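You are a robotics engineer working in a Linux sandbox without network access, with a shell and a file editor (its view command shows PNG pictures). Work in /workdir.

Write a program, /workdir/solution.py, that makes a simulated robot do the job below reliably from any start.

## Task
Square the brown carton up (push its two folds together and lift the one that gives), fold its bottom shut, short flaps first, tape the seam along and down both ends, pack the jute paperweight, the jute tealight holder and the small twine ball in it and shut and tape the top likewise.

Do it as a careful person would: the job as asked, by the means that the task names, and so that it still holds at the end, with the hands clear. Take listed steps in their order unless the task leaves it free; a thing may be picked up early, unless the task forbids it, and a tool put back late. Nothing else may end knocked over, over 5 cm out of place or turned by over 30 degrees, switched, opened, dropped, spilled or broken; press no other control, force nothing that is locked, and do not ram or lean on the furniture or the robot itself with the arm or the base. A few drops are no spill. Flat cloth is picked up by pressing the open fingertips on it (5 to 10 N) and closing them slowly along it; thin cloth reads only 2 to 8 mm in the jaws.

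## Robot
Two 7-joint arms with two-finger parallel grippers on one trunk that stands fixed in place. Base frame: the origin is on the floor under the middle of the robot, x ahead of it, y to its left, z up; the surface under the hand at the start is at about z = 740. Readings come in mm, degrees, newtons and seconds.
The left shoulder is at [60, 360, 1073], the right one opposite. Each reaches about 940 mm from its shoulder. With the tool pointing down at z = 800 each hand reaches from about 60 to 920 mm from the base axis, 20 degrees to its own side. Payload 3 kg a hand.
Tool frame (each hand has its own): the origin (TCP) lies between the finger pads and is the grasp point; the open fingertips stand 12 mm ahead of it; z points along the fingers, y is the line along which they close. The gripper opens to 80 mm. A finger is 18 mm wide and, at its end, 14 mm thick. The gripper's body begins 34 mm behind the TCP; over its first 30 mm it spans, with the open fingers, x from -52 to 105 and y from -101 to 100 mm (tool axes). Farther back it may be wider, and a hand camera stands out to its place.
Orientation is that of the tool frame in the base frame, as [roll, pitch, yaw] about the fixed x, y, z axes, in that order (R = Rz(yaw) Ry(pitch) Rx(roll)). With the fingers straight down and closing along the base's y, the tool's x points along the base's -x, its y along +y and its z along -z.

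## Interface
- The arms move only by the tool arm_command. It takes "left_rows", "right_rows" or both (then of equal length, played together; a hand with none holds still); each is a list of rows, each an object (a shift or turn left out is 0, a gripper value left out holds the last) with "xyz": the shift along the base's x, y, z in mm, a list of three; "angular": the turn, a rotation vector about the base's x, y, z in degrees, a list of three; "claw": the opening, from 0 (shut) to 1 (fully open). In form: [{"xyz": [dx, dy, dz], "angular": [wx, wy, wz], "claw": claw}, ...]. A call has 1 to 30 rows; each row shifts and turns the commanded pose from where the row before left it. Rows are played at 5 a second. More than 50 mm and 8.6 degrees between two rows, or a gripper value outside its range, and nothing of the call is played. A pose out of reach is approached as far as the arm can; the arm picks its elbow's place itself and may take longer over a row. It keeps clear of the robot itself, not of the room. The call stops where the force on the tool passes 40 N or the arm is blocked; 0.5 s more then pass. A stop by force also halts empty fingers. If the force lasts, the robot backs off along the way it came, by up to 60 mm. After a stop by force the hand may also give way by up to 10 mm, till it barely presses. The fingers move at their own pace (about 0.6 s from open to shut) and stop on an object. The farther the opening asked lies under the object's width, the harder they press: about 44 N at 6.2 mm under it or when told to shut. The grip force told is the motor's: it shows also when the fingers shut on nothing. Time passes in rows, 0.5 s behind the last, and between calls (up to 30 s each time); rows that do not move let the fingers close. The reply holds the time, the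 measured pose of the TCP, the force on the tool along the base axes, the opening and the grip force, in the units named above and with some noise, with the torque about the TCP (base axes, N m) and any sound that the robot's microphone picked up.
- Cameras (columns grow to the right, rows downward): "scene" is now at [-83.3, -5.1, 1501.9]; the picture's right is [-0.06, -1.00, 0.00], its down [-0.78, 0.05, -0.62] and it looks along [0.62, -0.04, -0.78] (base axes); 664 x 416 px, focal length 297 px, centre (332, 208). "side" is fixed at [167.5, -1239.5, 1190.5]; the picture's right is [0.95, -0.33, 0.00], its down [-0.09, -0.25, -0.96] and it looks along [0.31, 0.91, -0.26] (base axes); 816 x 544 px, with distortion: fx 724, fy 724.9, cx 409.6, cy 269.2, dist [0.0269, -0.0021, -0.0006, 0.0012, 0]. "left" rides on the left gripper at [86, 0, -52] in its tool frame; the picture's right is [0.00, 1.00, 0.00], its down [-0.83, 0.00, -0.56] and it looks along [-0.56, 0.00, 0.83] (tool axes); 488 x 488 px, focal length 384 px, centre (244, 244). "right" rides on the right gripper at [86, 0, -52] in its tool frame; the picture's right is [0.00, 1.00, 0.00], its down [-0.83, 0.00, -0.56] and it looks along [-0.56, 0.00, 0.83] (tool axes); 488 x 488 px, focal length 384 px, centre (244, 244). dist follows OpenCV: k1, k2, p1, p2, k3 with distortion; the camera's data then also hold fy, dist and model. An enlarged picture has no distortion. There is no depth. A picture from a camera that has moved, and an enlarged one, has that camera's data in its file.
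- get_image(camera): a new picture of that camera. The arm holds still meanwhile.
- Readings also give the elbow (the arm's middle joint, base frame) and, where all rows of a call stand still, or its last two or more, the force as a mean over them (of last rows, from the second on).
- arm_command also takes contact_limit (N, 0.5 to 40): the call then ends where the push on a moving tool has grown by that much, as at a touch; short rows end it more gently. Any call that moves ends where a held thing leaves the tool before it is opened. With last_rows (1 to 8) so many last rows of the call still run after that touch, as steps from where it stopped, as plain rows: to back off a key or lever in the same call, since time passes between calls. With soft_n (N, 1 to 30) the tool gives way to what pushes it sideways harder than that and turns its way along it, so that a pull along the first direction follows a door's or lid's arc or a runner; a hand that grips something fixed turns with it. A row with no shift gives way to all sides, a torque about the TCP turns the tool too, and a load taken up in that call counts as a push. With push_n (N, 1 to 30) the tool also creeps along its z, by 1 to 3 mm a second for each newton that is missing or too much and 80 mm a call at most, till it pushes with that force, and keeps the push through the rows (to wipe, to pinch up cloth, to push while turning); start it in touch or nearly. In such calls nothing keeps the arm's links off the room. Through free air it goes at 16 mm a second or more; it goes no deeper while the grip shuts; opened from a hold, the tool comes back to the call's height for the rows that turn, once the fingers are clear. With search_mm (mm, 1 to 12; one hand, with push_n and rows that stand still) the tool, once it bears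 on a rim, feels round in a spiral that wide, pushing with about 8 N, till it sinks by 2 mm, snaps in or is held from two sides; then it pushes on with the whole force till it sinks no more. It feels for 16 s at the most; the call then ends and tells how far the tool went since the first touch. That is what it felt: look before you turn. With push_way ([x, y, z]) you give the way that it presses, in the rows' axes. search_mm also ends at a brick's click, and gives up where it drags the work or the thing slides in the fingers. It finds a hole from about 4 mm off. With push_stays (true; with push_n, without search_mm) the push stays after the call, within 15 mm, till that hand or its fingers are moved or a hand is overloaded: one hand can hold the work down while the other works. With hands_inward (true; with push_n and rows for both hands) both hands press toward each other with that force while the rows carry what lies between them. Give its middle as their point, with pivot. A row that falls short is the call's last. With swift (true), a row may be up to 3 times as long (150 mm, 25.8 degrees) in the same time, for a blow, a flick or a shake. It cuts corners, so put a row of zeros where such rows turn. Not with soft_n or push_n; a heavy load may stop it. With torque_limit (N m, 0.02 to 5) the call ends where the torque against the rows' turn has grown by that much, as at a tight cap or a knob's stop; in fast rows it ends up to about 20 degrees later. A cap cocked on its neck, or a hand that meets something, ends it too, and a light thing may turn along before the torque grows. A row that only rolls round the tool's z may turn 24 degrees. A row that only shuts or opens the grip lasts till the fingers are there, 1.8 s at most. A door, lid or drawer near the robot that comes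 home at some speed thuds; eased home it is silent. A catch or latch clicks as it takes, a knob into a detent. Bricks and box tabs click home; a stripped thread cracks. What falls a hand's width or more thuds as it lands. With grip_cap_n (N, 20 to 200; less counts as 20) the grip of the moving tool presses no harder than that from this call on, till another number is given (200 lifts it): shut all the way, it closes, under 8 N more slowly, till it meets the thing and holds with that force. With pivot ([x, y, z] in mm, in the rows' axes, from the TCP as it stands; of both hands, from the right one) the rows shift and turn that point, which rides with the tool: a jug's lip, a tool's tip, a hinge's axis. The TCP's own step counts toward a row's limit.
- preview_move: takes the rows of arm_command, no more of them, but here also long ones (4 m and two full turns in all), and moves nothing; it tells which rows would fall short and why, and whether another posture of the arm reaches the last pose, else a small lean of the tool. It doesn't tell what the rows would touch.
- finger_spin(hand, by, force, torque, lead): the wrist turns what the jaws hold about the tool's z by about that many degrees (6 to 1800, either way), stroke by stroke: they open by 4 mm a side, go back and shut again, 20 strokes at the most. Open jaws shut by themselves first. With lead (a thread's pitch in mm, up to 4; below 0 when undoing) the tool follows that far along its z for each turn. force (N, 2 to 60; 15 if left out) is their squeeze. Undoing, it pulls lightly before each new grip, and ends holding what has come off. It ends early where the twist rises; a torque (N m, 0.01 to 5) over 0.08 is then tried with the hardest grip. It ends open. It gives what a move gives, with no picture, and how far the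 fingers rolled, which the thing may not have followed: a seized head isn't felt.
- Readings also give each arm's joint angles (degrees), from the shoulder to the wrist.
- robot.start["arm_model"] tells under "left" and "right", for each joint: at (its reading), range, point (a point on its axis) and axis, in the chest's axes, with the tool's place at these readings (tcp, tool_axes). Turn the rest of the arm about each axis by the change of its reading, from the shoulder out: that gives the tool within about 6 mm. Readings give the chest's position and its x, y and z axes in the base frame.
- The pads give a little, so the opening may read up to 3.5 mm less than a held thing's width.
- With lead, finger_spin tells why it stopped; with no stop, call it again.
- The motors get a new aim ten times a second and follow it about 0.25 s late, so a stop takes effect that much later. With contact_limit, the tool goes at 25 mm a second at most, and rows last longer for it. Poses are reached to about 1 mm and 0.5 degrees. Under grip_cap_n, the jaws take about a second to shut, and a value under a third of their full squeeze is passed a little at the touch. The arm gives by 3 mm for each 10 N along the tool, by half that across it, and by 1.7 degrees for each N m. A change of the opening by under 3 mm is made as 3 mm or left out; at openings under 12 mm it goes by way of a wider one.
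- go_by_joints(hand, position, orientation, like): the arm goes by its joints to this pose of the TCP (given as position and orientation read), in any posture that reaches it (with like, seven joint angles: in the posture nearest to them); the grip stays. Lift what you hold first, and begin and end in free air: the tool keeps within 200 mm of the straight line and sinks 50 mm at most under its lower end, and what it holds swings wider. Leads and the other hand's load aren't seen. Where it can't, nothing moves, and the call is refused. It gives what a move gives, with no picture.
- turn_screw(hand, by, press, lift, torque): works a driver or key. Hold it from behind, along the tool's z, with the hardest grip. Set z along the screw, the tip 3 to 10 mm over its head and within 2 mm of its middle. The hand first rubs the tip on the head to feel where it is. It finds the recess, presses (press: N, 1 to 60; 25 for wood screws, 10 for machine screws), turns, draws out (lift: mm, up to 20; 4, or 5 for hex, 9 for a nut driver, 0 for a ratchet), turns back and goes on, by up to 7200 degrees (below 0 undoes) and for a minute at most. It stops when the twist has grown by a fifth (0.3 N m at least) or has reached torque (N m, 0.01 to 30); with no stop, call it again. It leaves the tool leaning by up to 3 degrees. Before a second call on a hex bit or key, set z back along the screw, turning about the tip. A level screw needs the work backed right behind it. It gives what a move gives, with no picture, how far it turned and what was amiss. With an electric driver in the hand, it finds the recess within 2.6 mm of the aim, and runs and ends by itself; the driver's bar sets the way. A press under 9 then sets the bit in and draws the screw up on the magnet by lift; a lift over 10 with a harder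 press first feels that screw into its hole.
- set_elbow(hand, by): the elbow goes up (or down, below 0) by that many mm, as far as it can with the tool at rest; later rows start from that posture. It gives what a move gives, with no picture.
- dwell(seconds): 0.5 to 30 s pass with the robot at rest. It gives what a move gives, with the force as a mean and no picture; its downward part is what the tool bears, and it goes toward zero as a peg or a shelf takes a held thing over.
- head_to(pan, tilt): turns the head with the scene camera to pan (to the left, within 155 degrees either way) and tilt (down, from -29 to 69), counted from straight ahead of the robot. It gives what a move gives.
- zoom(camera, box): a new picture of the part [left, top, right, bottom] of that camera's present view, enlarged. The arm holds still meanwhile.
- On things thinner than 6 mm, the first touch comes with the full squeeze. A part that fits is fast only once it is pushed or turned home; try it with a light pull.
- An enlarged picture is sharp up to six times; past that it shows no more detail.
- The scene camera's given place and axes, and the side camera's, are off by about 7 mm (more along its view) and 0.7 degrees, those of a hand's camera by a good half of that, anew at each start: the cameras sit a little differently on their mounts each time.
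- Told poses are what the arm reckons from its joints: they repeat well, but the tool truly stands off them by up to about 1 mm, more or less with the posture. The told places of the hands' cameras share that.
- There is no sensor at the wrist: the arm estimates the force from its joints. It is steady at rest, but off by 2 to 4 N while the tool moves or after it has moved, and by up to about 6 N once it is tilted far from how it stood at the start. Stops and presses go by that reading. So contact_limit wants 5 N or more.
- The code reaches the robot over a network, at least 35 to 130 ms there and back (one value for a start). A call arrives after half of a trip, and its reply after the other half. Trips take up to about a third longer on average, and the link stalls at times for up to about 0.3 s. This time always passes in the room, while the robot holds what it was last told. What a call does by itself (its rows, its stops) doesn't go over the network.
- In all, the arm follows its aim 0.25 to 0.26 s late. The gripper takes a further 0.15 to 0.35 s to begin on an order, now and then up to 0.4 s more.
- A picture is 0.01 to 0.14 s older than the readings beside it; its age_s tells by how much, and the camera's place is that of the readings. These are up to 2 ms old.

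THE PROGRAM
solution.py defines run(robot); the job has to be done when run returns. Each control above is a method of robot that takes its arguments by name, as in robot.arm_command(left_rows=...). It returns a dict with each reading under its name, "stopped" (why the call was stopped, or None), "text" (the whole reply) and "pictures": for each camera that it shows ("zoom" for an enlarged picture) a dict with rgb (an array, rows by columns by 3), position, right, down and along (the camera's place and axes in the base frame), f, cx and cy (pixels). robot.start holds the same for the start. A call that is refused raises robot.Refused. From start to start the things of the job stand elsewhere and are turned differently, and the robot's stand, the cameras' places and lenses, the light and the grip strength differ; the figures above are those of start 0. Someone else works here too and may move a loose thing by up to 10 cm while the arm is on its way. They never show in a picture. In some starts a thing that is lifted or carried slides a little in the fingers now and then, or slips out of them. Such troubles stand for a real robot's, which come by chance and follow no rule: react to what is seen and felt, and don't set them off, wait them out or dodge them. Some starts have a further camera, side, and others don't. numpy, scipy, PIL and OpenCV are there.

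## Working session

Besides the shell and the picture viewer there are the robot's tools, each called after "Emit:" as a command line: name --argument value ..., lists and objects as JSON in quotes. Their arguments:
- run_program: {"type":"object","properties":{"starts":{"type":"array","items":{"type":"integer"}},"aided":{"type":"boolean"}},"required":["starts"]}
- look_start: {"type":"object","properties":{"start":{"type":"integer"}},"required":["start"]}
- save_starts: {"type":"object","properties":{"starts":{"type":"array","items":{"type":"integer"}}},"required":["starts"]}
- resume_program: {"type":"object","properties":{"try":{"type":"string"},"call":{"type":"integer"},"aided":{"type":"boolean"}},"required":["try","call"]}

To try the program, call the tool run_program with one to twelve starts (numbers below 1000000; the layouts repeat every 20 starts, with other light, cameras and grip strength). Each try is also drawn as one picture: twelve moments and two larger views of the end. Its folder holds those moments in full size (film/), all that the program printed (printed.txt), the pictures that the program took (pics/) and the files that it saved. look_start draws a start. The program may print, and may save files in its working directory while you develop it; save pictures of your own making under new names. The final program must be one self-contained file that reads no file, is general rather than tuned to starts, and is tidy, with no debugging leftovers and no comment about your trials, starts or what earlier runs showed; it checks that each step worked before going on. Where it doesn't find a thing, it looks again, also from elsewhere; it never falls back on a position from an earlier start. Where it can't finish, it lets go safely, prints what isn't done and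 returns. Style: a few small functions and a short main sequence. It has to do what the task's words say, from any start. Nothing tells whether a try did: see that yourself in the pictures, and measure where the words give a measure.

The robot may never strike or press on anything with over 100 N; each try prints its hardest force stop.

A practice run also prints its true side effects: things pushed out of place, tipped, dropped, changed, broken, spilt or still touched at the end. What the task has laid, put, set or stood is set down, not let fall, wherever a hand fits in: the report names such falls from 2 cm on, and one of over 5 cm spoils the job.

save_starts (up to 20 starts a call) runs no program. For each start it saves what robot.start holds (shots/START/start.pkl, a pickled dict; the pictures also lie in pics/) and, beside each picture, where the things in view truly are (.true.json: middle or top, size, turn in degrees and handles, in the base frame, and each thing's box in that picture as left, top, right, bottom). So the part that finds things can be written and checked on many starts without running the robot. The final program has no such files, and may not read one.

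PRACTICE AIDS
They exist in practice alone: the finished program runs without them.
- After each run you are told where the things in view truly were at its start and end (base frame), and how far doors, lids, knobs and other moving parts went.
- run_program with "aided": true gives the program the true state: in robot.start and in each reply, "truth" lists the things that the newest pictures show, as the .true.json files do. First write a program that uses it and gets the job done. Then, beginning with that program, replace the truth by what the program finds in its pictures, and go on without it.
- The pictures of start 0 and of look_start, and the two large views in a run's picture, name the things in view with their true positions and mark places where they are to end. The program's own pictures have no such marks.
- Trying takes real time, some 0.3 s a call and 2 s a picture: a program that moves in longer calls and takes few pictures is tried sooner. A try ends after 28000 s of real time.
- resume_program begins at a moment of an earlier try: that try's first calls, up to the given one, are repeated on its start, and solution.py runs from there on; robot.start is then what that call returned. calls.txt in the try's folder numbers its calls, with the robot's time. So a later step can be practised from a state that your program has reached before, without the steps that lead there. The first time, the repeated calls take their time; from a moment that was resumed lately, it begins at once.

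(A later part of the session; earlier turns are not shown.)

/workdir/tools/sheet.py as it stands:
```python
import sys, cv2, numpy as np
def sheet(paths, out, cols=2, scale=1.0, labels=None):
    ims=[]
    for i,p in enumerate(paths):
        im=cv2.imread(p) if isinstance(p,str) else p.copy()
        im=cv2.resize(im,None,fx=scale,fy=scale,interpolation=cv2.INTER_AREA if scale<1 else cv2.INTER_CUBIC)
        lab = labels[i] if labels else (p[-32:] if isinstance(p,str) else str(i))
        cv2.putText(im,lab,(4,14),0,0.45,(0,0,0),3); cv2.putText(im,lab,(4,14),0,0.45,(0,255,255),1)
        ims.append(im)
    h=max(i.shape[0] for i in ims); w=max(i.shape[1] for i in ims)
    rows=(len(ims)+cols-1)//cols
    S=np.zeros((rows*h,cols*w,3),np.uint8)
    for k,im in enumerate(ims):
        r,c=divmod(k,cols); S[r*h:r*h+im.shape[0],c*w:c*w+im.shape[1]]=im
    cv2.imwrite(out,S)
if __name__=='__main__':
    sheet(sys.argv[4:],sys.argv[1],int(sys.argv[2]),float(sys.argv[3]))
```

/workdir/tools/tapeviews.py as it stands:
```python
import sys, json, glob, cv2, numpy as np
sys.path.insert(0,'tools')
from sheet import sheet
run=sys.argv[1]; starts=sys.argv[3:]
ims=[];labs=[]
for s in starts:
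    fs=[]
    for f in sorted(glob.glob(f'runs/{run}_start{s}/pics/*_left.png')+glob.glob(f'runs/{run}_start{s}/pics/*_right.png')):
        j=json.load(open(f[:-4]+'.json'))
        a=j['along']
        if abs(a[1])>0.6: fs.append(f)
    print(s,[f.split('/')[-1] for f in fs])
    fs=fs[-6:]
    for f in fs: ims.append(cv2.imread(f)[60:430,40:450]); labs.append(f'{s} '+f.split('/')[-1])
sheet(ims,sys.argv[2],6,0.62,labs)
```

Emit:
run_program --starts '[220,221,222,223,224,225,226,227,228,229]'

```text
start 220: the program ran to its end; ended at 1085 s after 586 calls; force stops 0; side effects: none; picture: runs/105_start220/film.png
truly, at the start (base frame, mm): jute paperweight middle [496.0, 182.0, 765.0], turned 20.0 degrees; brown carton inside top [503.0, -156.0, 828.0], turned -83.0 degrees; jute tealight holder middle [530.0, 88.0, 769.0], turned 20.0 degrees; small twine ball middle [462.0, 276.0, 770.0], turned 20.0 degrees; brown carton back wall middle [568.0, -319.0, 752.0], turned to 178.0 degrees (shut 90.0, open 0.0); brown carton back bottom flap middle [474.0, -330.0, 752.0], turned to 0.0 degrees (shut 90.0, open 0.0); brown carton left wall middle [543.0, -116.0, 749.0], turned to 2.0 degrees (shut 90.0, open 0.0); brown carton front bottom flap middle [454.0, -162.0, 742.0], turned to 0.0 degrees (shut 90.0, open 0.0); brown carton right wall middle [572.0, -354.0, 745.0], turned to 2.0 degrees (shut 90.0, open 0.0); brown carton left bottom flap middle [454.0, -126.0, 749.0], turned to 0.0 degrees (shut 90.0, open 0.0); brown carton back top flap middle [661.0, -308.0, 752.0], turned to 0.0 degrees (shut 90.0, open 0.0); brown carton right bottom flap middle [482.0, -365.0, 745.0], turned to -0.0 degrees (shut 90.0, open 0.0); brown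 carton front top flap middle [640.0, -139.0, 742.0], turned to 0.0 degrees (shut 90.0, open 0.0); brown carton left top flap middle [632.0, -105.0, 749.0], turned to 0.0 degrees (shut 90.0, open 0.0); brown carton right top flap middle [661.0, -343.0, 745.0], turned to -0.0 degrees (shut 90.0, open 0.0); carton leaflet middle [802.0, -151.0, 873.0], turned -77.0 degrees
truly, at the end (base frame, mm): brown carton middle [469.0, -187.0, 792.0], turned -88.0 degrees; jute paperweight middle [403.0, -98.0, 764.0], turned 3.0 degrees; brown carton inside top [382.0, -189.0, 748.0], turned -88.0 degrees; jute tealight holder middle [409.0, -264.0, 767.0], turned 52.0 degrees; small twine ball middle [403.0, -183.0, 764.0], turned 34.0 degrees; red tape gun middle [486.0, -567.0, 769.0], turned 0.0 degrees; brown carton right wall middle [385.0, -313.0, 792.0], turned to 88.2 degrees (shut 90.0, open 0.0); brown carton right top flap middle [383.0, -270.0, 839.0], turned to 90.0 degrees (shut 90.0, open 0.0); brown carton right bottom flap middle [383.0, -270.0, 745.0], turned to 89.7 degrees (shut 90.0, open 0.0); brown carton front top flap middle [426.0, -188.0, 843.0], turned to 90.1 degrees (shut 90.0, open 0.0); brown carton back top flap middle [339.0, -195.0, 843.0], turned to 90.3 degrees (shut 90.0, open 0.0); lining kit tray middle [610.0, 708.0, 758.0], turned -90.0 degrees
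truly, parts that move: brown carton back wall turns from 90 (shut) to 0 (open) degrees: 178 at the start, 50.1 to 178 on the way, 91.8 at the end; brown carton back bottom flap turns from 90 (shut) to 0 (open) degrees: 0 at the start, 0 to 90.2 on the way, 90 at the end; brown carton left wall turns from 90 (shut) to 0 (open) degrees: 2 at the start, 2 to 129.9 on the way, 88.2 at the end; brown carton front bottom flap turns from 90 (shut) to 0 (open) degrees: 0 at the start, -3.3 to 90.3 on the way, 90 at the end; brown carton right wall turns from 90 (shut) to 0 (open) degrees: 2 at the start, 2 to 129.9 on the way, 88.2 at the end; brown carton left bottom flap turns from 90 (shut) to 0 (open) degrees: 0 at the start, -3.5 to 121.7 on the way, 89.7 at the end; brown carton back top flap turns from 90 (shut) to 0 (open) degrees: 0 at the start, -2.9 to 90.3 on the way, 90.3 at the end; brown carton right bottom flap turns from 90 (shut) to 0 (open) degrees: -0 at the start, -0.1 to 127.2 on the way, 89.7 at the end
The carton is packed, shut and taped.

start 221: the program ran to its end; ended at 1215 s after 689 calls; force stops 1, the hardest at 58 N; side effects: none; picture: runs/105_start221/film.png
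truly, at the start (base frame, mm): brown carton middle [420.0, -90.0, 742.0], turned -90.0 degrees; jute paperweight middle [431.0, 269.0, 765.0], turned -32.0 degrees; brown carton inside top [375.0, -90.0, 828.0], turned -90.0 degrees; jute tealight holder middle [378.0, 184.0, 769.0], turned -32.0 degrees; small twine ball middle [483.0, 354.0, 770.0], turned -32.0 degrees; carton leaflet middle [715.0, -145.0, 873.0], turned -90.0 degrees; project board middle [431.0, 269.0, 744.0], turned -32.0 degrees; brown carton back top flap middle [514.0, -260.0, 752.0], turned to 0.0 degrees (shut 90.0, open 0.0); brown carton front top flap middle [514.0, -90.0, 742.0], turned to 0.0 degrees (shut 90.0, open 0.0); brown carton left top flap middle [510.0, -55.0, 749.0], turned to 0.0 degrees (shut 90.0, open 0.0); brown carton back wall middle [420.0, -260.0, 752.0], turned to 178.0 degrees (shut 90.0, open 0.0); brown carton left wall middle [420.0, -55.0, 749.0], turned to 2.0 degrees (shut 90.0, open 0.0); red tape gun middle [450.0, -479.0, 769.0], turned 0.0 degrees
truly, at the end (base frame, mm): brown carton middle [487.0, -173.0, 792.0], turned -90.0 degrees; jute paperweight middle [421.0, -82.0, 764.0], turned 1.0 degrees; brown carton inside top [400.0, -173.0, 748.0], turned -90.0 degrees; jute tealight holder middle [426.0, -245.0, 767.0], turned -1.0 degrees; small twine ball middle [420.0, -166.0, 764.0], turned -30.0 degrees; red tape gun middle [321.0, -375.0, 767.0], turned -23.0 degrees; brown carton right wall middle [401.0, -296.0, 792.0], turned to 89.6 degrees (shut 90.0, open 0.0); brown carton right top flap middle [400.0, -253.0, 841.0], turned to 87.7 degrees (shut 90.0, open 0.0); lining kit tray middle [560.0, 758.0, 758.0], turned -90.0 degrees
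truly, parts that move: brown carton back top flap turns from 90 (shut) to 0 (open) degrees: 0 at the start, -1.1 to 90.3 on the way, 53 at the end; brown carton front top flap turns from 90 (shut) to 0 (open) degrees: 0 at the start, -0.1 to 87.8 on the way, 51 at the end; brown carton left top flap turns from 90 (shut) to 0 (open) degrees: 0 at the start, -1.4 to 122.9 on the way, 87.6 at the end; brown carton back wall turns from 90 (shut) to 0 (open) degrees: 178 at the start, 50.9 to 178 on the way, 90.4 at the end; brown carton left wall turns from 90 (shut) to 0 (open) degrees: 2 at the start, 2 to 129.1 on the way, 89.6 at the end; brown carton back bottom flap turns from 90 (shut) to 0 (open) degrees: 0 at the start, -0.2 to 90.2 on the way, 90 at the end; brown carton front bottom flap turns from 90 (shut) to 0 (open) degrees: 0 at the start, -2.3 to 90.3 on the way, 90 at the end; brown carton left bottom flap turns from 90 (shut) to 0 (open) degrees: 0 at the start, -4 to 125 on the way, 89.7 at the end
Trouble: the arm was stopped (stopped in row 4 (right hand): the held thing left the tool; the commanded pose is now the measured one).
Trouble: the arm was stopped (stopped in row 8 (right hand): the held thing left the tool; the commanded pose is now the measured one).
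Trouble: the arm was stopped (stopped in row 16 (right hand): the force on the tool passed its limit at 58 N (the readings are from after the stop); the commanded pose is now the measured one).
Trouble: the hand met the gun.
Trouble: the hand met the gun.
Trouble: the hand met the gun.
Not done: tape the top, put the gun back

start 222: the program ran to its end; ended at 1129 s after 591 calls; force stops 1, the hardest at 40 N; side effects: none; picture: runs/105_start222/film.png
truly, at the start (base frame, mm): brown carton middle [409.0, -45.0, 742.0], turned -104.0 degrees; jute paperweight middle [471.0, 290.0, 765.0], turned -45.0 degrees; brown carton inside top [366.0, -34.0, 828.0], turned -104.0 degrees; jute tealight holder middle [401.0, 219.0, 769.0], turned -45.0 degrees; small twine ball middle [542.0, 361.0, 770.0], turned -45.0 degrees; carton leaflet middle [683.0, -95.0, 873.0], turned -89.0 degrees; project board middle [471.0, 290.0, 744.0], turned -45.0 degrees; brown carton front top flap middle [500.0, -68.0, 742.0], turned to 0.0 degrees (shut 90.0, open 0.0); brown carton back top flap middle [459.0, -232.0, 752.0], turned to 0.0 degrees (shut 90.0, open 0.0); brown carton left top flap middle [505.0, -33.0, 749.0], turned to 0.0 degrees (shut 90.0, open 0.0); brown carton back wall middle [368.0, -210.0, 752.0], turned to 178.0 degrees (shut 90.0, open 0.0); brown carton left wall middle [418.0, -11.0, 749.0], turned to 2.0 degrees (shut 90.0, open 0.0); red tape gun middle [478.0, -407.0, 769.0], turned -7.0 degrees; brown carton left bottom flap middle [331.0, 11.0, 749.0], turned to 0.0 degrees (shut 90.0, open 0.0); brown carton front bottom flap middle [318.0, -22.0, 742.0], turned to 0.0 degrees (shut 90.0, open 0.0); brown carton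 back bottom flap middle [277.0, -187.0, 752.0], turned to 0.0 degrees (shut 90.0, open 0.0)
truly, at the end (base frame, mm): brown carton middle [469.0, -166.0, 792.0], turned -89.0 degrees; jute paperweight middle [403.0, -80.0, 763.0], turned 2.0 degrees; brown carton inside top [383.0, -167.0, 748.0], turned -89.0 degrees; jute tealight holder middle [405.0, -244.0, 767.0], turned -17.0 degrees; small twine ball middle [400.0, -158.0, 764.0], turned -44.0 degrees; brown carton right top flap middle [384.0, -246.0, 839.0], turned to 90.0 degrees (shut 90.0, open 0.0); brown carton right wall middle [384.0, -289.0, 792.0], turned to 89.8 degrees (shut 90.0, open 0.0); red tape gun middle [479.0, -406.0, 769.0], turned -7.0 degrees; brown carton front top flap middle [426.0, -166.0, 843.0], turned to 90.2 degrees (shut 90.0, open 0.0); brown carton back top flap middle [339.0, -168.0, 843.0], turned to 90.3 degrees (shut 90.0, open 0.0); brown carton back wall middle [296.0, -169.0, 792.0], turned to 90.2 degrees (shut 90.0, open 0.0); brown carton left top flap middle [381.0, -89.0, 839.0], turned to 90.0 degrees (shut 90.0, open 0.0); brown carton front bottom flap middle [426.0, -166.0, 742.0], turned to 90.0 degrees (shut 90.0, open 0.0); brown carton back bottom flap middle [339.0, -168.0, 742.0], turned to 90.0 degrees (shut 90.0, open 0.0); brown carton left bottom flap middle [381.0, -89.0, 745.0], turned to 89.7 degrees (shut 90.0, open 0.0); brown carton left wall middle [380.0, -45.0, 792.0], turned to 89.8 degrees (shut 90.0, open 0.0)
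truly, parts that move: brown carton front top flap turns from 90 (shut) to 0 (open) degrees: 0 at the start, -0.1 to 90.3 on the way, 90.2 at the end; brown carton back top flap turns from 90 (shut) to 0 (open) degrees: 0 at the start, -1.4 to 90.3 on the way, 90.3 at the end; brown carton left top flap turns from 90 (shut) to 0 (open) degrees: 0 at the start, -1.5 to 123.7 on the way, 90 at the end; brown carton back wall turns from 90 (shut) to 0 (open) degrees: 178 at the start, 51.3 to 178 on the way, 90.2 at the end; brown carton left wall turns from 90 (shut) to 0 (open) degrees: 2 at the start, 2 to 128.7 on the way, 89.8 at the end; brown carton left bottom flap turns from 90 (shut) to 0 (open) degrees: 0 at the start, -2.4 to 122.9 on the way, 89.7 at the end; brown carton front bottom flap turns from 90 (shut) to 0 (open) degrees: 0 at the start, -3 to 90.3 on the way, 90 at the end; brown carton back bottom flap turns from 90 (shut) to 0 (open) degrees: 0 at the start, 0 to 90.3 on the way, 90 at the end
Trouble: something was in the way at the folds.
The carton is packed, shut and taped.

start 223: the program ran to its end; ended at 1103 s after 606 calls; force stops 1, the hardest at 40 N; side effects: none; picture: runs/105_start223/film.png
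truly, at the start (base frame, mm): brown carton middle [470.0, -240.0, 742.0], turned -90.0 degrees; jute paperweight middle [505.0, 95.0, 765.0], turned -153.0 degrees; brown carton inside top [425.0, -240.0, 828.0], turned -90.0 degrees; jute tealight holder middle [459.0, 184.0, 769.0], turned -153.0 degrees; small twine ball middle [551.0, 6.0, 770.0], turned -153.0 degrees; project board middle [505.0, 95.0, 744.0], turned -153.0 degrees; brown carton back top flap middle [564.0, -410.0, 752.0], turned to 0.0 degrees (shut 90.0, open 0.0); brown carton back wall middle [470.0, -410.0, 752.0], turned to 178.0 degrees (shut 90.0, open 0.0); brown carton right top flap middle [560.0, -445.0, 745.0], turned to -0.0 degrees (shut 90.0, open 0.0); brown carton right wall middle [470.0, -445.0, 745.0], turned to 2.0 degrees (shut 90.0, open 0.0); brown carton front top flap middle [564.0, -240.0, 742.0], turned to 0.0 degrees (shut 90.0, open 0.0); brown carton left top flap middle [560.0, -205.0, 749.0], turned to 0.0 degrees (shut 90.0, open 0.0); brown carton left wall middle [470.0, -205.0, 749.0], turned to 2.0 degrees (shut 90.0, open 0.0); brown carton back bottom flap middle [376.0, -410.0, 752.0], turned to 0.0 degrees (shut 90.0, open 0.0); carton leaflet middle [765.0, -295.0, 873.0], turned -90.0 degrees; brown carton right bottom flap middle [380.0, -445.0, 745.0], turned to -0.0 degrees (shut 90.0, open 0.0)
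truly, at the end (base frame, mm): brown carton middle [469.0, -190.0, 792.0], turned -90.0 degrees; jute paperweight middle [405.0, -97.0, 764.0], turned -180.0 degrees; brown carton inside top [382.0, -190.0, 748.0], turned -90.0 degrees; jute tealight holder middle [406.0, -261.0, 767.0], turned -128.0 degrees; small twine ball middle [402.0, -181.0, 764.0], turned -123.0 degrees; red tape gun middle [501.0, -631.0, 769.0], turned 0.0 degrees; brown carton right wall middle [382.0, -312.0, 792.0], turned to 89.7 degrees (shut 90.0, open 0.0); brown carton right top flap middle [382.0, -269.0, 839.0], turned to 90.0 degrees (shut 90.0, open 0.0); lining kit tray middle [610.0, 608.0, 758.0], turned -90.0 degrees
truly, parts that move: brown carton back top flap turns from 90 (shut) to 0 (open) degrees: 0 at the start, -2.6 to 90.3 on the way, 90.3 at the end; brown carton back wall turns from 90 (shut) to 0 (open) degrees: 178 at the start, 49 to 178 on the way, 90.3 at the end; brown carton right top flap turns from 90 (shut) to 0 (open) degrees: -0 at the start, -2.1 to 122.9 on the way, 90 at the end; brown carton right wall turns from 90 (shut) to 0 (open) degrees: 2 at the start, 2 to 131 on the way, 89.7 at the end; brown carton front top flap turns from 90 (shut) to 0 (open) degrees: 0 at the start, -0.5 to 90.3 on the way, 90.2 at the end; brown carton left top flap turns from 90 (shut) to 0 (open) degrees: 0 at the start, -1.5 to 125.6 on the way, 90 at the end; brown carton left wall turns from 90 (shut) to 0 (open) degrees: 2 at the start, 2 to 131 on the way, 89.7 at the end; brown carton back bottom flap turns from 90 (shut) to 0 (open) degrees: 0 at the start, -0.3 to 90.3 on the way, 90 at the end
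Trouble: the jute tealight holder was missed.
The carton is packed, shut and taped.

start 224: the program ran to its end; ended at 1122 s after 588 calls; force stops 0; side effects: none; picture: runs/105_start224/film.png
truly, at the start (base frame, mm): jute paperweight middle [720.0, 152.0, 765.0], turned 34.0 degrees; brown carton inside top [525.0, -190.0, 828.0], turned -90.0 degrees; jute tealight holder middle [776.0, 69.0, 769.0], turned 34.0 degrees; small twine ball middle [664.0, 235.0, 770.0], turned 34.0 degrees; brown carton back wall middle [570.0, -360.0, 752.0], turned to 178.0 degrees (shut 90.0, open 0.0); brown carton back bottom flap middle [476.0, -360.0, 752.0], turned to 0.0 degrees (shut 90.0, open 0.0); brown carton right wall middle [570.0, -395.0, 745.0], turned to 2.0 degrees (shut 90.0, open 0.0); brown carton back top flap middle [664.0, -360.0, 752.0], turned to 0.0 degrees (shut 90.0, open 0.0); brown carton right bottom flap middle [480.0, -395.0, 745.0], turned to -0.0 degrees (shut 90.0, open 0.0); brown carton right top flap middle [660.0, -395.0, 745.0], turned to -0.0 degrees (shut 90.0, open 0.0); brown carton left wall middle [570.0, -155.0, 749.0], turned to 2.0 degrees (shut 90.0, open 0.0); brown carton front bottom flap middle [476.0, -190.0, 742.0], turned to 0.0 degrees (shut 90.0, open 0.0); brown carton front top flap middle [664.0, -190.0, 742.0], turned to 0.0 degrees (shut 90.0, open 0.0); brown carton left bottom flap middle [480.0, -155.0, 749.0], turned to 0.0 degrees (shut 90.0, open 0.0); brown carton left top flap middle [660.0, -155.0, 749.0], turned to 0.0 degrees (shut 90.0, open 0.0); carton leaflet middle [865.0, -245.0, 873.0], turned -90.0 degrees
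truly, at the end (base frame, mm): brown carton middle [547.0, -220.0, 792.0], turned -91.0 degrees; jute paperweight middle [480.0, -128.0, 764.0], turned 1.0 degrees; brown carton inside top [460.0, -219.0, 748.0], turned -91.0 degrees; jute tealight holder middle [475.0, -295.0, 767.0], turned 56.0 degrees; small twine ball middle [479.0, -213.0, 764.0], turned 45.0 degrees; red tape gun middle [603.0, -580.0, 769.0], turned 0.0 degrees; brown carton right wall middle [458.0, -344.0, 792.0], turned to 88.2 degrees (shut 90.0, open 0.0); brown carton right top flap middle [458.0, -300.0, 839.0], turned to 90.0 degrees (shut 90.0, open 0.0); brown carton front top flap middle [503.0, -220.0, 843.0], turned to 90.2 degrees (shut 90.0, open 0.0); brown carton right bottom flap middle [458.0, -300.0, 745.0], turned to 89.7 degrees (shut 90.0, open 0.0); brown carton back top flap middle [416.0, -224.0, 843.0], turned to 90.3 degrees (shut 90.0, open 0.0)
truly, parts that move: brown carton back wall turns from 90 (shut) to 0 (open) degrees: 178 at the start, 49.5 to 178 on the way, 91.8 at the end; brown carton back bottom flap turns from 90 (shut) to 0 (open) degrees: 0 at the start, -1.5 to 90.3 on the way, 90 at the end; brown carton right wall turns from 90 (shut) to 0 (open) degrees: 2 at the start, 2 to 130.5 on the way, 88.2 at the end; brown carton back top flap turns from 90 (shut) to 0 (open) degrees: 0 at the start, -4.7 to 90.3 on the way, 90.3 at the end; brown carton right bottom flap turns from 90 (shut) to 0 (open) degrees: -0 at the start, -0.1 to 125.1 on the way, 89.7 at the end; brown carton right top flap turns from 90 (shut) to 0 (open) degrees: -0 at the start, -2 to 125.8 on the way, 90 at the end; brown carton left wall turns from 90 (shut) to 0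 (open) degrees: 2 at the start, 2 to 130.5 on the way, 88.2 at the end; brown carton front bottom flap turns from 90 (shut) to 0 (open) degrees: 0 at the start, -1.5 to 90.3 on the way, 90 at the end
The carton is packed, shut and taped.

start 225: the program ran to its end; ended at 1239 s after 639 calls; force stops 0; side effects: none; picture: runs/105_start225/film.png
truly, at the start (base frame, mm): brown carton middle [637.0, -209.0, 742.0], turned -89.0 degrees; jute paperweight middle [703.0, 113.0, 765.0], turned -158.0 degrees; brown carton inside top [592.0, -210.0, 828.0], turned -89.0 degrees; jute tealight holder middle [666.0, 206.0, 769.0], turned -158.0 degrees; small twine ball middle [741.0, 21.0, 770.0], turned -158.0 degrees; brown carton back bottom flap middle [546.0, -381.0, 752.0], turned to 0.0 degrees (shut 90.0, open 0.0); brown carton front bottom flap middle [543.0, -211.0, 742.0], turned to 0.0 degrees (shut 90.0, open 0.0); brown carton left bottom flap middle [546.0, -176.0, 749.0], turned to 0.0 degrees (shut 90.0, open 0.0); brown carton back wall middle [640.0, -379.0, 752.0], turned to 178.0 degrees (shut 90.0, open 0.0); brown carton left wall middle [636.0, -174.0, 749.0], turned to 2.0 degrees (shut 90.0, open 0.0); project board middle [703.0, 113.0, 744.0], turned -158.0 degrees; brown carton back top flap middle [733.0, -377.0, 752.0], turned to 0.0 degrees (shut 90.0, open 0.0); brown carton front top flap middle [730.0, -208.0, 742.0], turned to 0.0 degrees (shut 90.0, open 0.0); brown carton left top flap middle [726.0, -173.0, 749.0], turned to 0.0 degrees (shut 90.0, open 0.0)
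truly, at the end (base frame, mm): brown carton middle [670.0, -162.0, 792.0], turned -91.0 degrees; jute paperweight middle [607.0, -70.0, 764.0], turned -179.0 degrees; brown carton inside top [583.0, -161.0, 748.0], turned -91.0 degrees; jute tealight holder middle [608.0, -238.0, 767.0], turned -140.0 degrees; small twine ball middle [599.0, -154.0, 764.0], turned -136.0 degrees; red tape gun middle [764.0, -623.0, 769.0], turned -1.0 degrees
truly, parts that move: brown carton back bottom flap turns from 90 (shut) to 0 (open) degrees: 0 at the start, -1.2 to 90.3 on the way, 90 at the end; brown carton front bottom flap turns from 90 (shut) to 0 (open) degrees: 0 at the start, 0 to 90.3 on the way, 90 at the end; brown carton left bottom flap turns from 90 (shut) to 0 (open) degrees: 0 at the start, -3.6 to 122.6 on the way, 89.7 at the end; brown carton back wall turns from 90 (shut) to 0 (open) degrees: 178 at the start, 47.6 to 178 on the way, 91.7 at the end; brown carton left wall turns from 90 (shut) to 0 (open) degrees: 2 at the start, 2 to 132.4 on the way, 88.3 at the end; brown carton back top flap turns from 90 (shut) to 0 (open) degrees: 0 at the start, -5 to 90.3 on the way, 90.3 at the end; brown carton front top flap turns from 90 (shut) to 0 (open) degrees: 0 at the start, -0.2 to 90.2 on the way, 90.1 at the end; brown carton left top flap turns from 90 (shut) to 0 (open) degrees: 0 at the start, -1.3 to 122.2 on the way, 90 at the end
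The carton is packed, shut and taped.

start 226: the program ran to its end; ended at 1152 s after 608 calls; force stops 0; side effects: none; picture: runs/105_start226/film.png
truly, at the start (base frame, mm): jute paperweight middle [419.0, 121.0, 765.0], turned -8.0 degrees; brown carton inside top [364.0, -213.0, 828.0], turned -67.0 degrees; jute tealight holder middle [405.0, 22.0, 769.0], turned -8.0 degrees; small twine ball middle [432.0, 220.0, 770.0], turned -8.0 degrees; brown carton back top flap middle [559.0, -314.0, 752.0], turned to 0.0 degrees (shut 90.0, open 0.0); brown carton right top flap middle [569.0, -348.0, 745.0], turned to -0.0 degrees (shut 90.0, open 0.0); brown carton back wall middle [473.0, -352.0, 752.0], turned to 178.0 degrees (shut 90.0, open 0.0); brown carton right wall middle [487.0, -384.0, 745.0], turned to 2.0 degrees (shut 90.0, open 0.0); brown carton back bottom flap middle [387.0, -389.0, 752.0], turned to 0.0 degrees (shut 90.0, open 0.0); brown carton right bottom flap middle [404.0, -420.0, 745.0], turned to -0.0 degrees (shut 90.0, open 0.0); red tape gun middle [512.0, -570.0, 769.0], turned 11.0 degrees; brown carton front top flap middle [491.0, -158.0, 742.0], turned to 0.0 degrees (shut 90.0, open 0.0); project board middle [419.0, 121.0, 744.0], turned -8.0 degrees; brown carton left top flap middle [474.0, -128.0, 749.0], turned to 0.0 degrees (shut 90.0, open 0.0); brown carton left wall middle [391.0, -163.0, 749.0], turned to 2.0 degrees (shut 90.0, open 0.0); carton leaflet middle [771.0, -118.0, 873.0], turned -87.0 degrees
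truly, at the end (base frame, mm): brown carton middle [480.0, -287.0, 792.0], turned -90.0 degrees; jute paperweight middle [415.0, -195.0, 764.0], turned 1.0 degrees; brown carton inside top [393.0, -287.0, 748.0], turned -90.0 degrees; jute tealight holder middle [416.0, -357.0, 767.0], turned 36.0 degrees; small twine ball middle [412.0, -278.0, 764.0], turned 14.0 degrees; red tape gun middle [513.0, -571.0, 769.0], turned 12.0 degrees; brown carton right top flap middle [393.0, -367.0, 839.0], turned to 90.0 degrees (shut 90.0, open 0.0); brown carton right wall middle [393.0, -410.0, 792.0], turned to 89.2 degrees (shut 90.0, open 0.0); brown carton front top flap middle [437.0, -287.0, 843.0], turned to 90.2 degrees (shut 90.0, open 0.0); brown carton back top flap middle [349.0, -289.0, 843.0], turned to 90.3 degrees (shut 90.0, open 0.0); brown carton right bottom flap middle [393.0, -367.0, 745.0], turned to 89.7 degrees (shut 90.0, open 0.0); brown carton back wall middle [306.0, -289.0, 792.0], turned to 90.8 degrees (shut 90.0, open 0.0); brown carton front bottom flap middle [437.0, -287.0, 742.0], turned to 90.0 degrees (shut 90.0, open 0.0); brown carton left top flap middle [393.0, -209.0, 839.0], turned to 90.0 degrees (shut 90.0, open 0.0); lining kit tray middle [610.0, 658.0, 758.0], turned -90.0 degrees; brown carton back bottom flap middle [349.0, -289.0, 742.0], turned to 90.0 degrees (shut 90.0, open 0.0)
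truly, parts that move: brown carton back top flap turns from 90 (shut) to 0 (open) degrees: 0 at the start, -1.3 to 90.3 on the way, 90.3 at the end; brown carton right top flap turns from 90 (shut) to 0 (open) degrees: -0 at the start, -1.8 to 125.2 on the way, 90 at the end; brown carton back wall turns from 90 (shut) to 0 (open) degrees: 178 at the start, 50.4 to 178 on the way, 90.8 at the end; brown carton right wall turns from 90 (shut) to 0 (open) degrees: 2 at the start, 2 to 129.6 on the way, 89.2 at the end; brown carton back bottom flap turns from 90 (shut) to 0 (open) degrees: 0 at the start, 0 to 90.3 on the way, 90 at the end; brown carton right bottom flap turns from 90 (shut) to 0 (open) degrees: -0 at the start, -0.1 to 124.1 on the way, 89.7 at the end; brown carton front top flap turns from 90 (shut) to 0 (open) degrees: 0 at the start, -0.5 to 90.3 on the way, 90.2 at the end; brown carton left top flap turns from 90 (shut) to 0 (open) degrees: 0 at the start, -0.9 to 123.4 on the way, 90 at the end
The carton is packed, shut and taped.

start 227: the program ran to its end; ended at 1068 s after 563 calls; force stops 0; side effects: none; picture: runs/105_start227/film.png
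truly, at the start (base frame, mm): jute paperweight middle [566.0, 148.0, 765.0], turned 98.0 degrees; brown carton inside top [425.0, -140.0, 828.0], turned -90.0 degrees; jute tealight holder middle [665.0, 163.0, 769.0], turned 98.0 degrees; small twine ball middle [467.0, 134.0, 770.0], turned 98.0 degrees; brown carton back top flap middle [564.0, -310.0, 752.0], turned to 0.0 degrees (shut 90.0, open 0.0); project board middle [566.0, 148.0, 744.0], turned 98.0 degrees; carton leaflet middle [765.0, -195.0, 873.0], turned -90.0 degrees; brown carton back wall middle [470.0, -310.0, 752.0], turned to 178.0 degrees (shut 90.0, open 0.0); brown carton right top flap middle [560.0, -345.0, 745.0], turned to -0.0 degrees (shut 90.0, open 0.0); brown carton front top flap middle [564.0, -140.0, 742.0], turned to 0.0 degrees (shut 90.0, open 0.0); brown carton right wall middle [470.0, -345.0, 745.0], turned to 2.0 degrees (shut 90.0, open 0.0); brown carton left top flap middle [560.0, -105.0, 749.0], turned to 0.0 degrees (shut 90.0, open 0.0); brown carton left wall middle [470.0, -105.0, 749.0], turned to 2.0 degrees (shut 90.0, open 0.0); brown carton back bottom flap middle [376.0, -310.0, 752.0], turned to 0.0 degrees (shut 90.0, open 0.0); brown carton right bottom flap middle [380.0, -345.0, 745.0], turned to -0.0 degrees (shut 90.0, open 0.0); brown carton front bottom flap middle [376.0, -140.0, 742.0], turned to 0.0 degrees (shut 90.0, open 0.0)
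truly, at the end (base frame, mm): brown carton middle [470.0, -186.0, 792.0], turned -89.0 degrees; jute paperweight middle [401.0, -95.0, 764.0], turned -178.0 degrees; brown carton inside top [383.0, -187.0, 748.0], turned -89.0 degrees; jute tealight holder middle [408.0, -259.0, 767.0], turned 121.0 degrees; small twine ball middle [403.0, -178.0, 764.0], turned 129.0 degrees; red tape gun middle [500.0, -530.0, 769.0], turned 0.0 degrees; brown carton right top flap middle [384.0, -267.0, 839.0], turned to 90.0 degrees (shut 90.0, open 0.0); brown carton right wall middle [385.0, -310.0, 792.0], turned to 89.2 degrees (shut 90.0, open 0.0); brown carton front top flap middle [427.0, -187.0, 843.0], turned to 90.2 degrees (shut 90.0, open 0.0); brown carton right bottom flap middle [384.0, -267.0, 745.0], turned to 89.7 degrees (shut 90.0, open 0.0); brown carton back top flap middle [339.0, -190.0, 843.0], turned to 90.3 degrees (shut 90.0, open 0.0); brown carton back wall middle [296.0, -191.0, 792.0], turned to 90.8 degrees (shut 90.0, open 0.0); lining kit tray middle [610.0, 708.0, 758.0], turned -90.0 degrees; brown carton front bottom flap middle [427.0, -187.0, 742.0], turned to 90.0 degrees (shut 90.0, open 0.0)
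truly, parts that move: brown carton back top flap turns from 90 (shut) to 0 (open) degrees: 0 at the start, -3.7 to 90.3 on the way, 90.3 at the end; brown carton back wall turns from 90 (shut) to 0 (open) degrees: 178 at the start, 50 to 178 on the way, 90.8 at the end; brown carton right top flap turns from 90 (shut) to 0 (open) degrees: -0 at the start, -1.7 to 124.6 on the way, 90 at the end; brown carton front top flap turns from 90 (shut) to 0 (open) degrees: 0 at the start, 0 to 90.3 on the way, 90.2 at the end; brown carton right wall turns from 90 (shut) to 0 (open) degrees: 2 at the start, 2 to 130 on the way, 89.2 at the end; brown carton left top flap turns from 90 (shut) to 0 (open) degrees: 0 at the start, -1.2 to 122.4 on the way, 90 at the end; brown carton left wall turns from 90 (shut) to 0 (open) degrees: 2 at the start, 2 to 130 on the way, 89.2 at the end; brown carton back bottom flap turns from 90 (shut) to 0 (open) degrees: 0 at the start, -0.5 to 90.3 on the way, 90 at the end
The carton is packed, shut and taped.

start 228: the program ran to its end; ended at 1260 s after 661 calls; force stops 0; side effects: none; picture: runs/105_start228/film.png
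truly, at the start (base frame, mm): brown carton middle [660.0, -217.0, 742.0], turned -61.0 degrees; jute paperweight middle [751.0, 112.0, 765.0], turned 35.0 degrees; brown carton inside top [621.0, -238.0, 828.0], turned -61.0 degrees; jute tealight holder middle [809.0, 31.0, 769.0], turned 35.0 degrees; small twine ball middle [693.0, 194.0, 770.0], turned 35.0 degrees; project board middle [751.0, 112.0, 744.0], turned 35.0 degrees; brown carton left bottom flap middle [564.0, -229.0, 749.0], turned to 0.0 degrees (shut 90.0, open 0.0); brown carton front bottom flap middle [578.0, -262.0, 742.0], turned to 0.0 degrees (shut 90.0, open 0.0); brown carton back bottom flap middle [660.0, -411.0, 752.0], turned to 0.0 degrees (shut 90.0, open 0.0); brown carton left wall middle [643.0, -186.0, 749.0], turned to 2.0 degrees (shut 90.0, open 0.0); brown carton right bottom flap middle [680.0, -440.0, 745.0], turned to -0.0 degrees (shut 90.0, open 0.0); brown carton back wall middle [742.0, -366.0, 752.0], turned to 178.0 degrees (shut 90.0, open 0.0); brown carton right wall middle [759.0, -397.0, 745.0], turned to 2.0 degrees (shut 90.0, open 0.0); brown carton left top flap middle [722.0, -143.0, 749.0], turned to 0.0 degrees (shut 90.0, open 0.0); brown carton front top flap middle [743.0, -171.0, 742.0], turned to 0.0 degrees (shut 90.0, open 0.0); brown carton back top flap middle [824.0, -320.0, 752.0], turned to 0.0 degrees (shut 90.0, open 0.0)
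truly, at the end (base frame, mm): brown carton middle [673.0, -143.0, 792.0], turned -90.0 degrees; jute paperweight middle [609.0, -52.0, 764.0], turned 1.0 degrees; brown carton inside top [587.0, -143.0, 748.0], turned -90.0 degrees; jute tealight holder middle [592.0, -219.0, 767.0], turned 54.0 degrees; small twine ball middle [606.0, -137.0, 764.0], turned 49.0 degrees; red tape gun middle [721.0, -594.0, 769.0], turned 20.0 degrees; brown carton right wall middle [586.0, -267.0, 792.0], turned to 88.2 degrees (shut 90.0, open 0.0); brown carton right top flap middle [585.0, -224.0, 839.0], turned to 90.0 degrees (shut 90.0, open 0.0)
truly, parts that move: brown carton left bottom flap turns from 90 (shut) to 0 (open) degrees: 0 at the start, -3.6 to 123.7 on the way, 89.7 at the end; brown carton front bottom flap turns from 90 (shut) to 0 (open) degrees: 0 at the start, 0 to 90.3 on the way, 90 at the end; brown carton back bottom flap turns from 90 (shut) to 0 (open) degrees: 0 at the start, -1.3 to 90.2 on the way, 90 at the end; brown carton left wall turns from 90 (shut) to 0 (open) degrees: 2 at the start, 2 to 132.3 on the way, 88.2 at the end; brown carton right bottom flap turns from 90 (shut) to 0 (open) degrees: -0 at the start, -0.1 to 121.4 on the way, 89.7 at the end; brown carton back wall turns from 90 (shut) to 0 (open) degrees: 178 at the start, 47.7 to 178 on the way, 91.8 at the end; brown carton right wall turns from 90 (shut) to 0 (open) degrees: 2 at the start, 2 to 132.3 on the way, 88.2 at the end; brown carton left top flap turns from 90 (shut) to 0 (open) degrees: 0 at the start, -1.2 to 123.4 on the way, 90 at the end
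The carton is packed, shut and taped.

start 229: the program ran to its end; ended at 1089 s after 576 calls; force stops 0; side effects: none; picture: runs/105_start229/film.png
truly, at the start (base frame, mm): jute paperweight middle [628.0, 199.0, 765.0], turned -84.0 degrees; brown carton inside top [504.0, -188.0, 828.0], turned -72.0 degrees; jute tealight holder middle [528.0, 188.0, 769.0], turned -84.0 degrees; small twine ball middle [727.0, 209.0, 770.0], turned -84.0 degrees; brown carton back wall middle [600.0, -335.0, 752.0], turned to 178.0 degrees (shut 90.0, open 0.0); brown carton right wall middle [611.0, -369.0, 745.0], turned to 2.0 degrees (shut 90.0, open 0.0); brown carton back bottom flap middle [511.0, -365.0, 752.0], turned to 0.0 degrees (shut 90.0, open 0.0); brown carton right bottom flap middle [525.0, -397.0, 745.0], turned to -0.0 degrees (shut 90.0, open 0.0); brown carton back top flap middle [689.0, -306.0, 752.0], turned to 0.0 degrees (shut 90.0, open 0.0); red tape gun middle [631.0, -511.0, 769.0], turned 5.0 degrees; project board middle [628.0, 199.0, 744.0], turned -84.0 degrees; brown carton front bottom flap middle [458.0, -203.0, 742.0], turned to 0.0 degrees (shut 90.0, open 0.0); brown carton left wall middle [536.0, -141.0, 749.0], turned to 2.0 degrees (shut 90.0, open 0.0); brown carton front top flap middle [636.0, -145.0, 742.0], turned to 0.0 degrees (shut 90.0, open 0.0); brown carton left bottom flap middle [450.0, -169.0, 749.0], turned to 0.0 degrees (shut 90.0, open 0.0); brown carton left top flap middle [621.0, -113.0, 749.0], turned to 0.0 degrees (shut 90.0, open 0.0)
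truly, at the end (base frame, mm): brown carton middle [592.0, -241.0, 792.0], turned -90.0 degrees; jute paperweight middle [526.0, -150.0, 764.0], turned 2.0 degrees; brown carton inside top [505.0, -241.0, 748.0], turned -90.0 degrees; jute tealight holder middle [529.0, -316.0, 767.0], turned -66.0 degrees; small twine ball middle [525.0, -236.0, 764.0], turned -71.0 degrees; red tape gun middle [632.0, -513.0, 769.0], turned 5.0 degrees; brown carton right top flap middle [504.0, -322.0, 839.0], turned to 90.0 degrees (shut 90.0, open 0.0); brown carton right wall middle [506.0, -366.0, 792.0], turned to 88.3 degrees (shut 90.0, open 0.0); brown carton front top flap middle [549.0, -241.0, 843.0], turned to 90.2 degrees (shut 90.0, open 0.0); brown carton back top flap middle [462.0, -246.0, 843.0], turned to 90.3 degrees (shut 90.0, open 0.0); brown carton right bottom flap middle [504.0, -322.0, 745.0], turned to 89.7 degrees (shut 90.0, open 0.0); brown carton back wall middle [419.0, -246.0, 792.0], turned to 91.7 degrees (shut 90.0, open 0.0); brown carton front bottom flap middle [549.0, -241.0, 742.0], turned to 90.0 degrees (shut 90.0, open 0.0); brown carton left top flap middle [506.0, -165.0, 839.0], turned to 90.0 degrees (shut 90.0, open 0.0); brown carton back bottom flap middle [462.0, -246.0, 742.0], turned to 90.0 degrees (shut 90.0, open 0.0)
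truly, parts that move: brown carton back wall turns from 90 (shut) to 0 (open) degrees: 178 at the start, 49.5 to 178 on the way, 91.7 at the end; brown carton right wall turns from 90 (shut) to 0 (open) degrees: 2 at the start, 2 to 130.5 on the way, 88.3 at the end; brown carton back bottom flap turns from 90 (shut) to 0 (open) degrees: 0 at the start, -1.3 to 90.3 on the way, 90 at the end; brown carton right bottom flap turns from 90 (shut) to 0 (open) degrees: -0 at the start, -0 to 124.7 on the way, 89.7 at the end; brown carton back top flap turns from 90 (shut) to 0 (open) degrees: 0 at the start, -3.8 to 90.3 on the way, 90.3 at the end; brown carton front bottom flap turns from 90 (shut) to 0 (open) degrees: 0 at the start, 0 to 90.3 on the way, 90 at the end; brown carton left wall turns from 90 (shut) to 0 (open) degrees: 2 at the start, 2 to 130.5 on the way, 88.3 at the end; brown carton front top flap turns from 90 (shut) to 0 (open) degrees: 0 at the start, -0.1 to 90.3 on the way, 90.2 at the end
The carton is packed, shut and taped.
```

```bash
cd /workdir; python3 tools/tapeviews.py 105 view/a.png 220 222 223 224 225; python3 tools/tapeviews.py 105 view/b.png 226 227 228 229; ls runs/105_start221/pics | grep png | tail -42 | tr '\n' ' '
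```

```text
220 ['355_left.png', '362_right.png', '399_left.png', '405_right.png', '626_left.png', '633_right.png']
222 ['358_left.png', '365_right.png', '402_left.png', '408_right.png', '632_left.png', '638_right.png']
223 ['353_left.png', '360_right.png', '397_left.png', '403_right.png', '648_left.png', '654_right.png']
224 ['364_left.png', '370_right.png', '407_left.png', '414_right.png', '630_left.png', '637_right.png']
225 ['383_left.png', '389_right.png', '426_left.png', '432_right.png', '683_left.png', '689_right.png']
226 ['383_left.png', '390_right.png', '427_left.png', '433_right.png', '651_left.png', '657_right.png']
227 ['332_left.png', '338_right.png', '376_left.png', '382_right.png', '603_left.png', '609_right.png']
228 ['403_left.png', '409_right.png', '446_left.png', '452_right.png', '705_left.png', '711_right.png']
229 ['358_left.png', '364_right.png', '401_left.png', '408_right.png', '618_left.png', '624_right.png']
396_right.png 402_left.png 421_left.png 424_left.png 430_right.png 436_left.png 439_left.png 442_left.png 445_left.png 449_left.png 452_left.png 474_left.png 477_left.png 480_left.png 503_left.png 506_left.png 526_left.png 539_left.png 567_left.png 570_left.png 576_right.png 579_right.png 621_left.png 627_right.png 630_right.png 633_right.png 636_right.png 652_left.png 659_right.png 662_right.png 665_right.png 668_right.png 685_left.png 691_right.png 694_right.png 698_right.png 701_right.png 718_left.png 724_right.png 727_right.png 730_right.png 733_right.png 
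```

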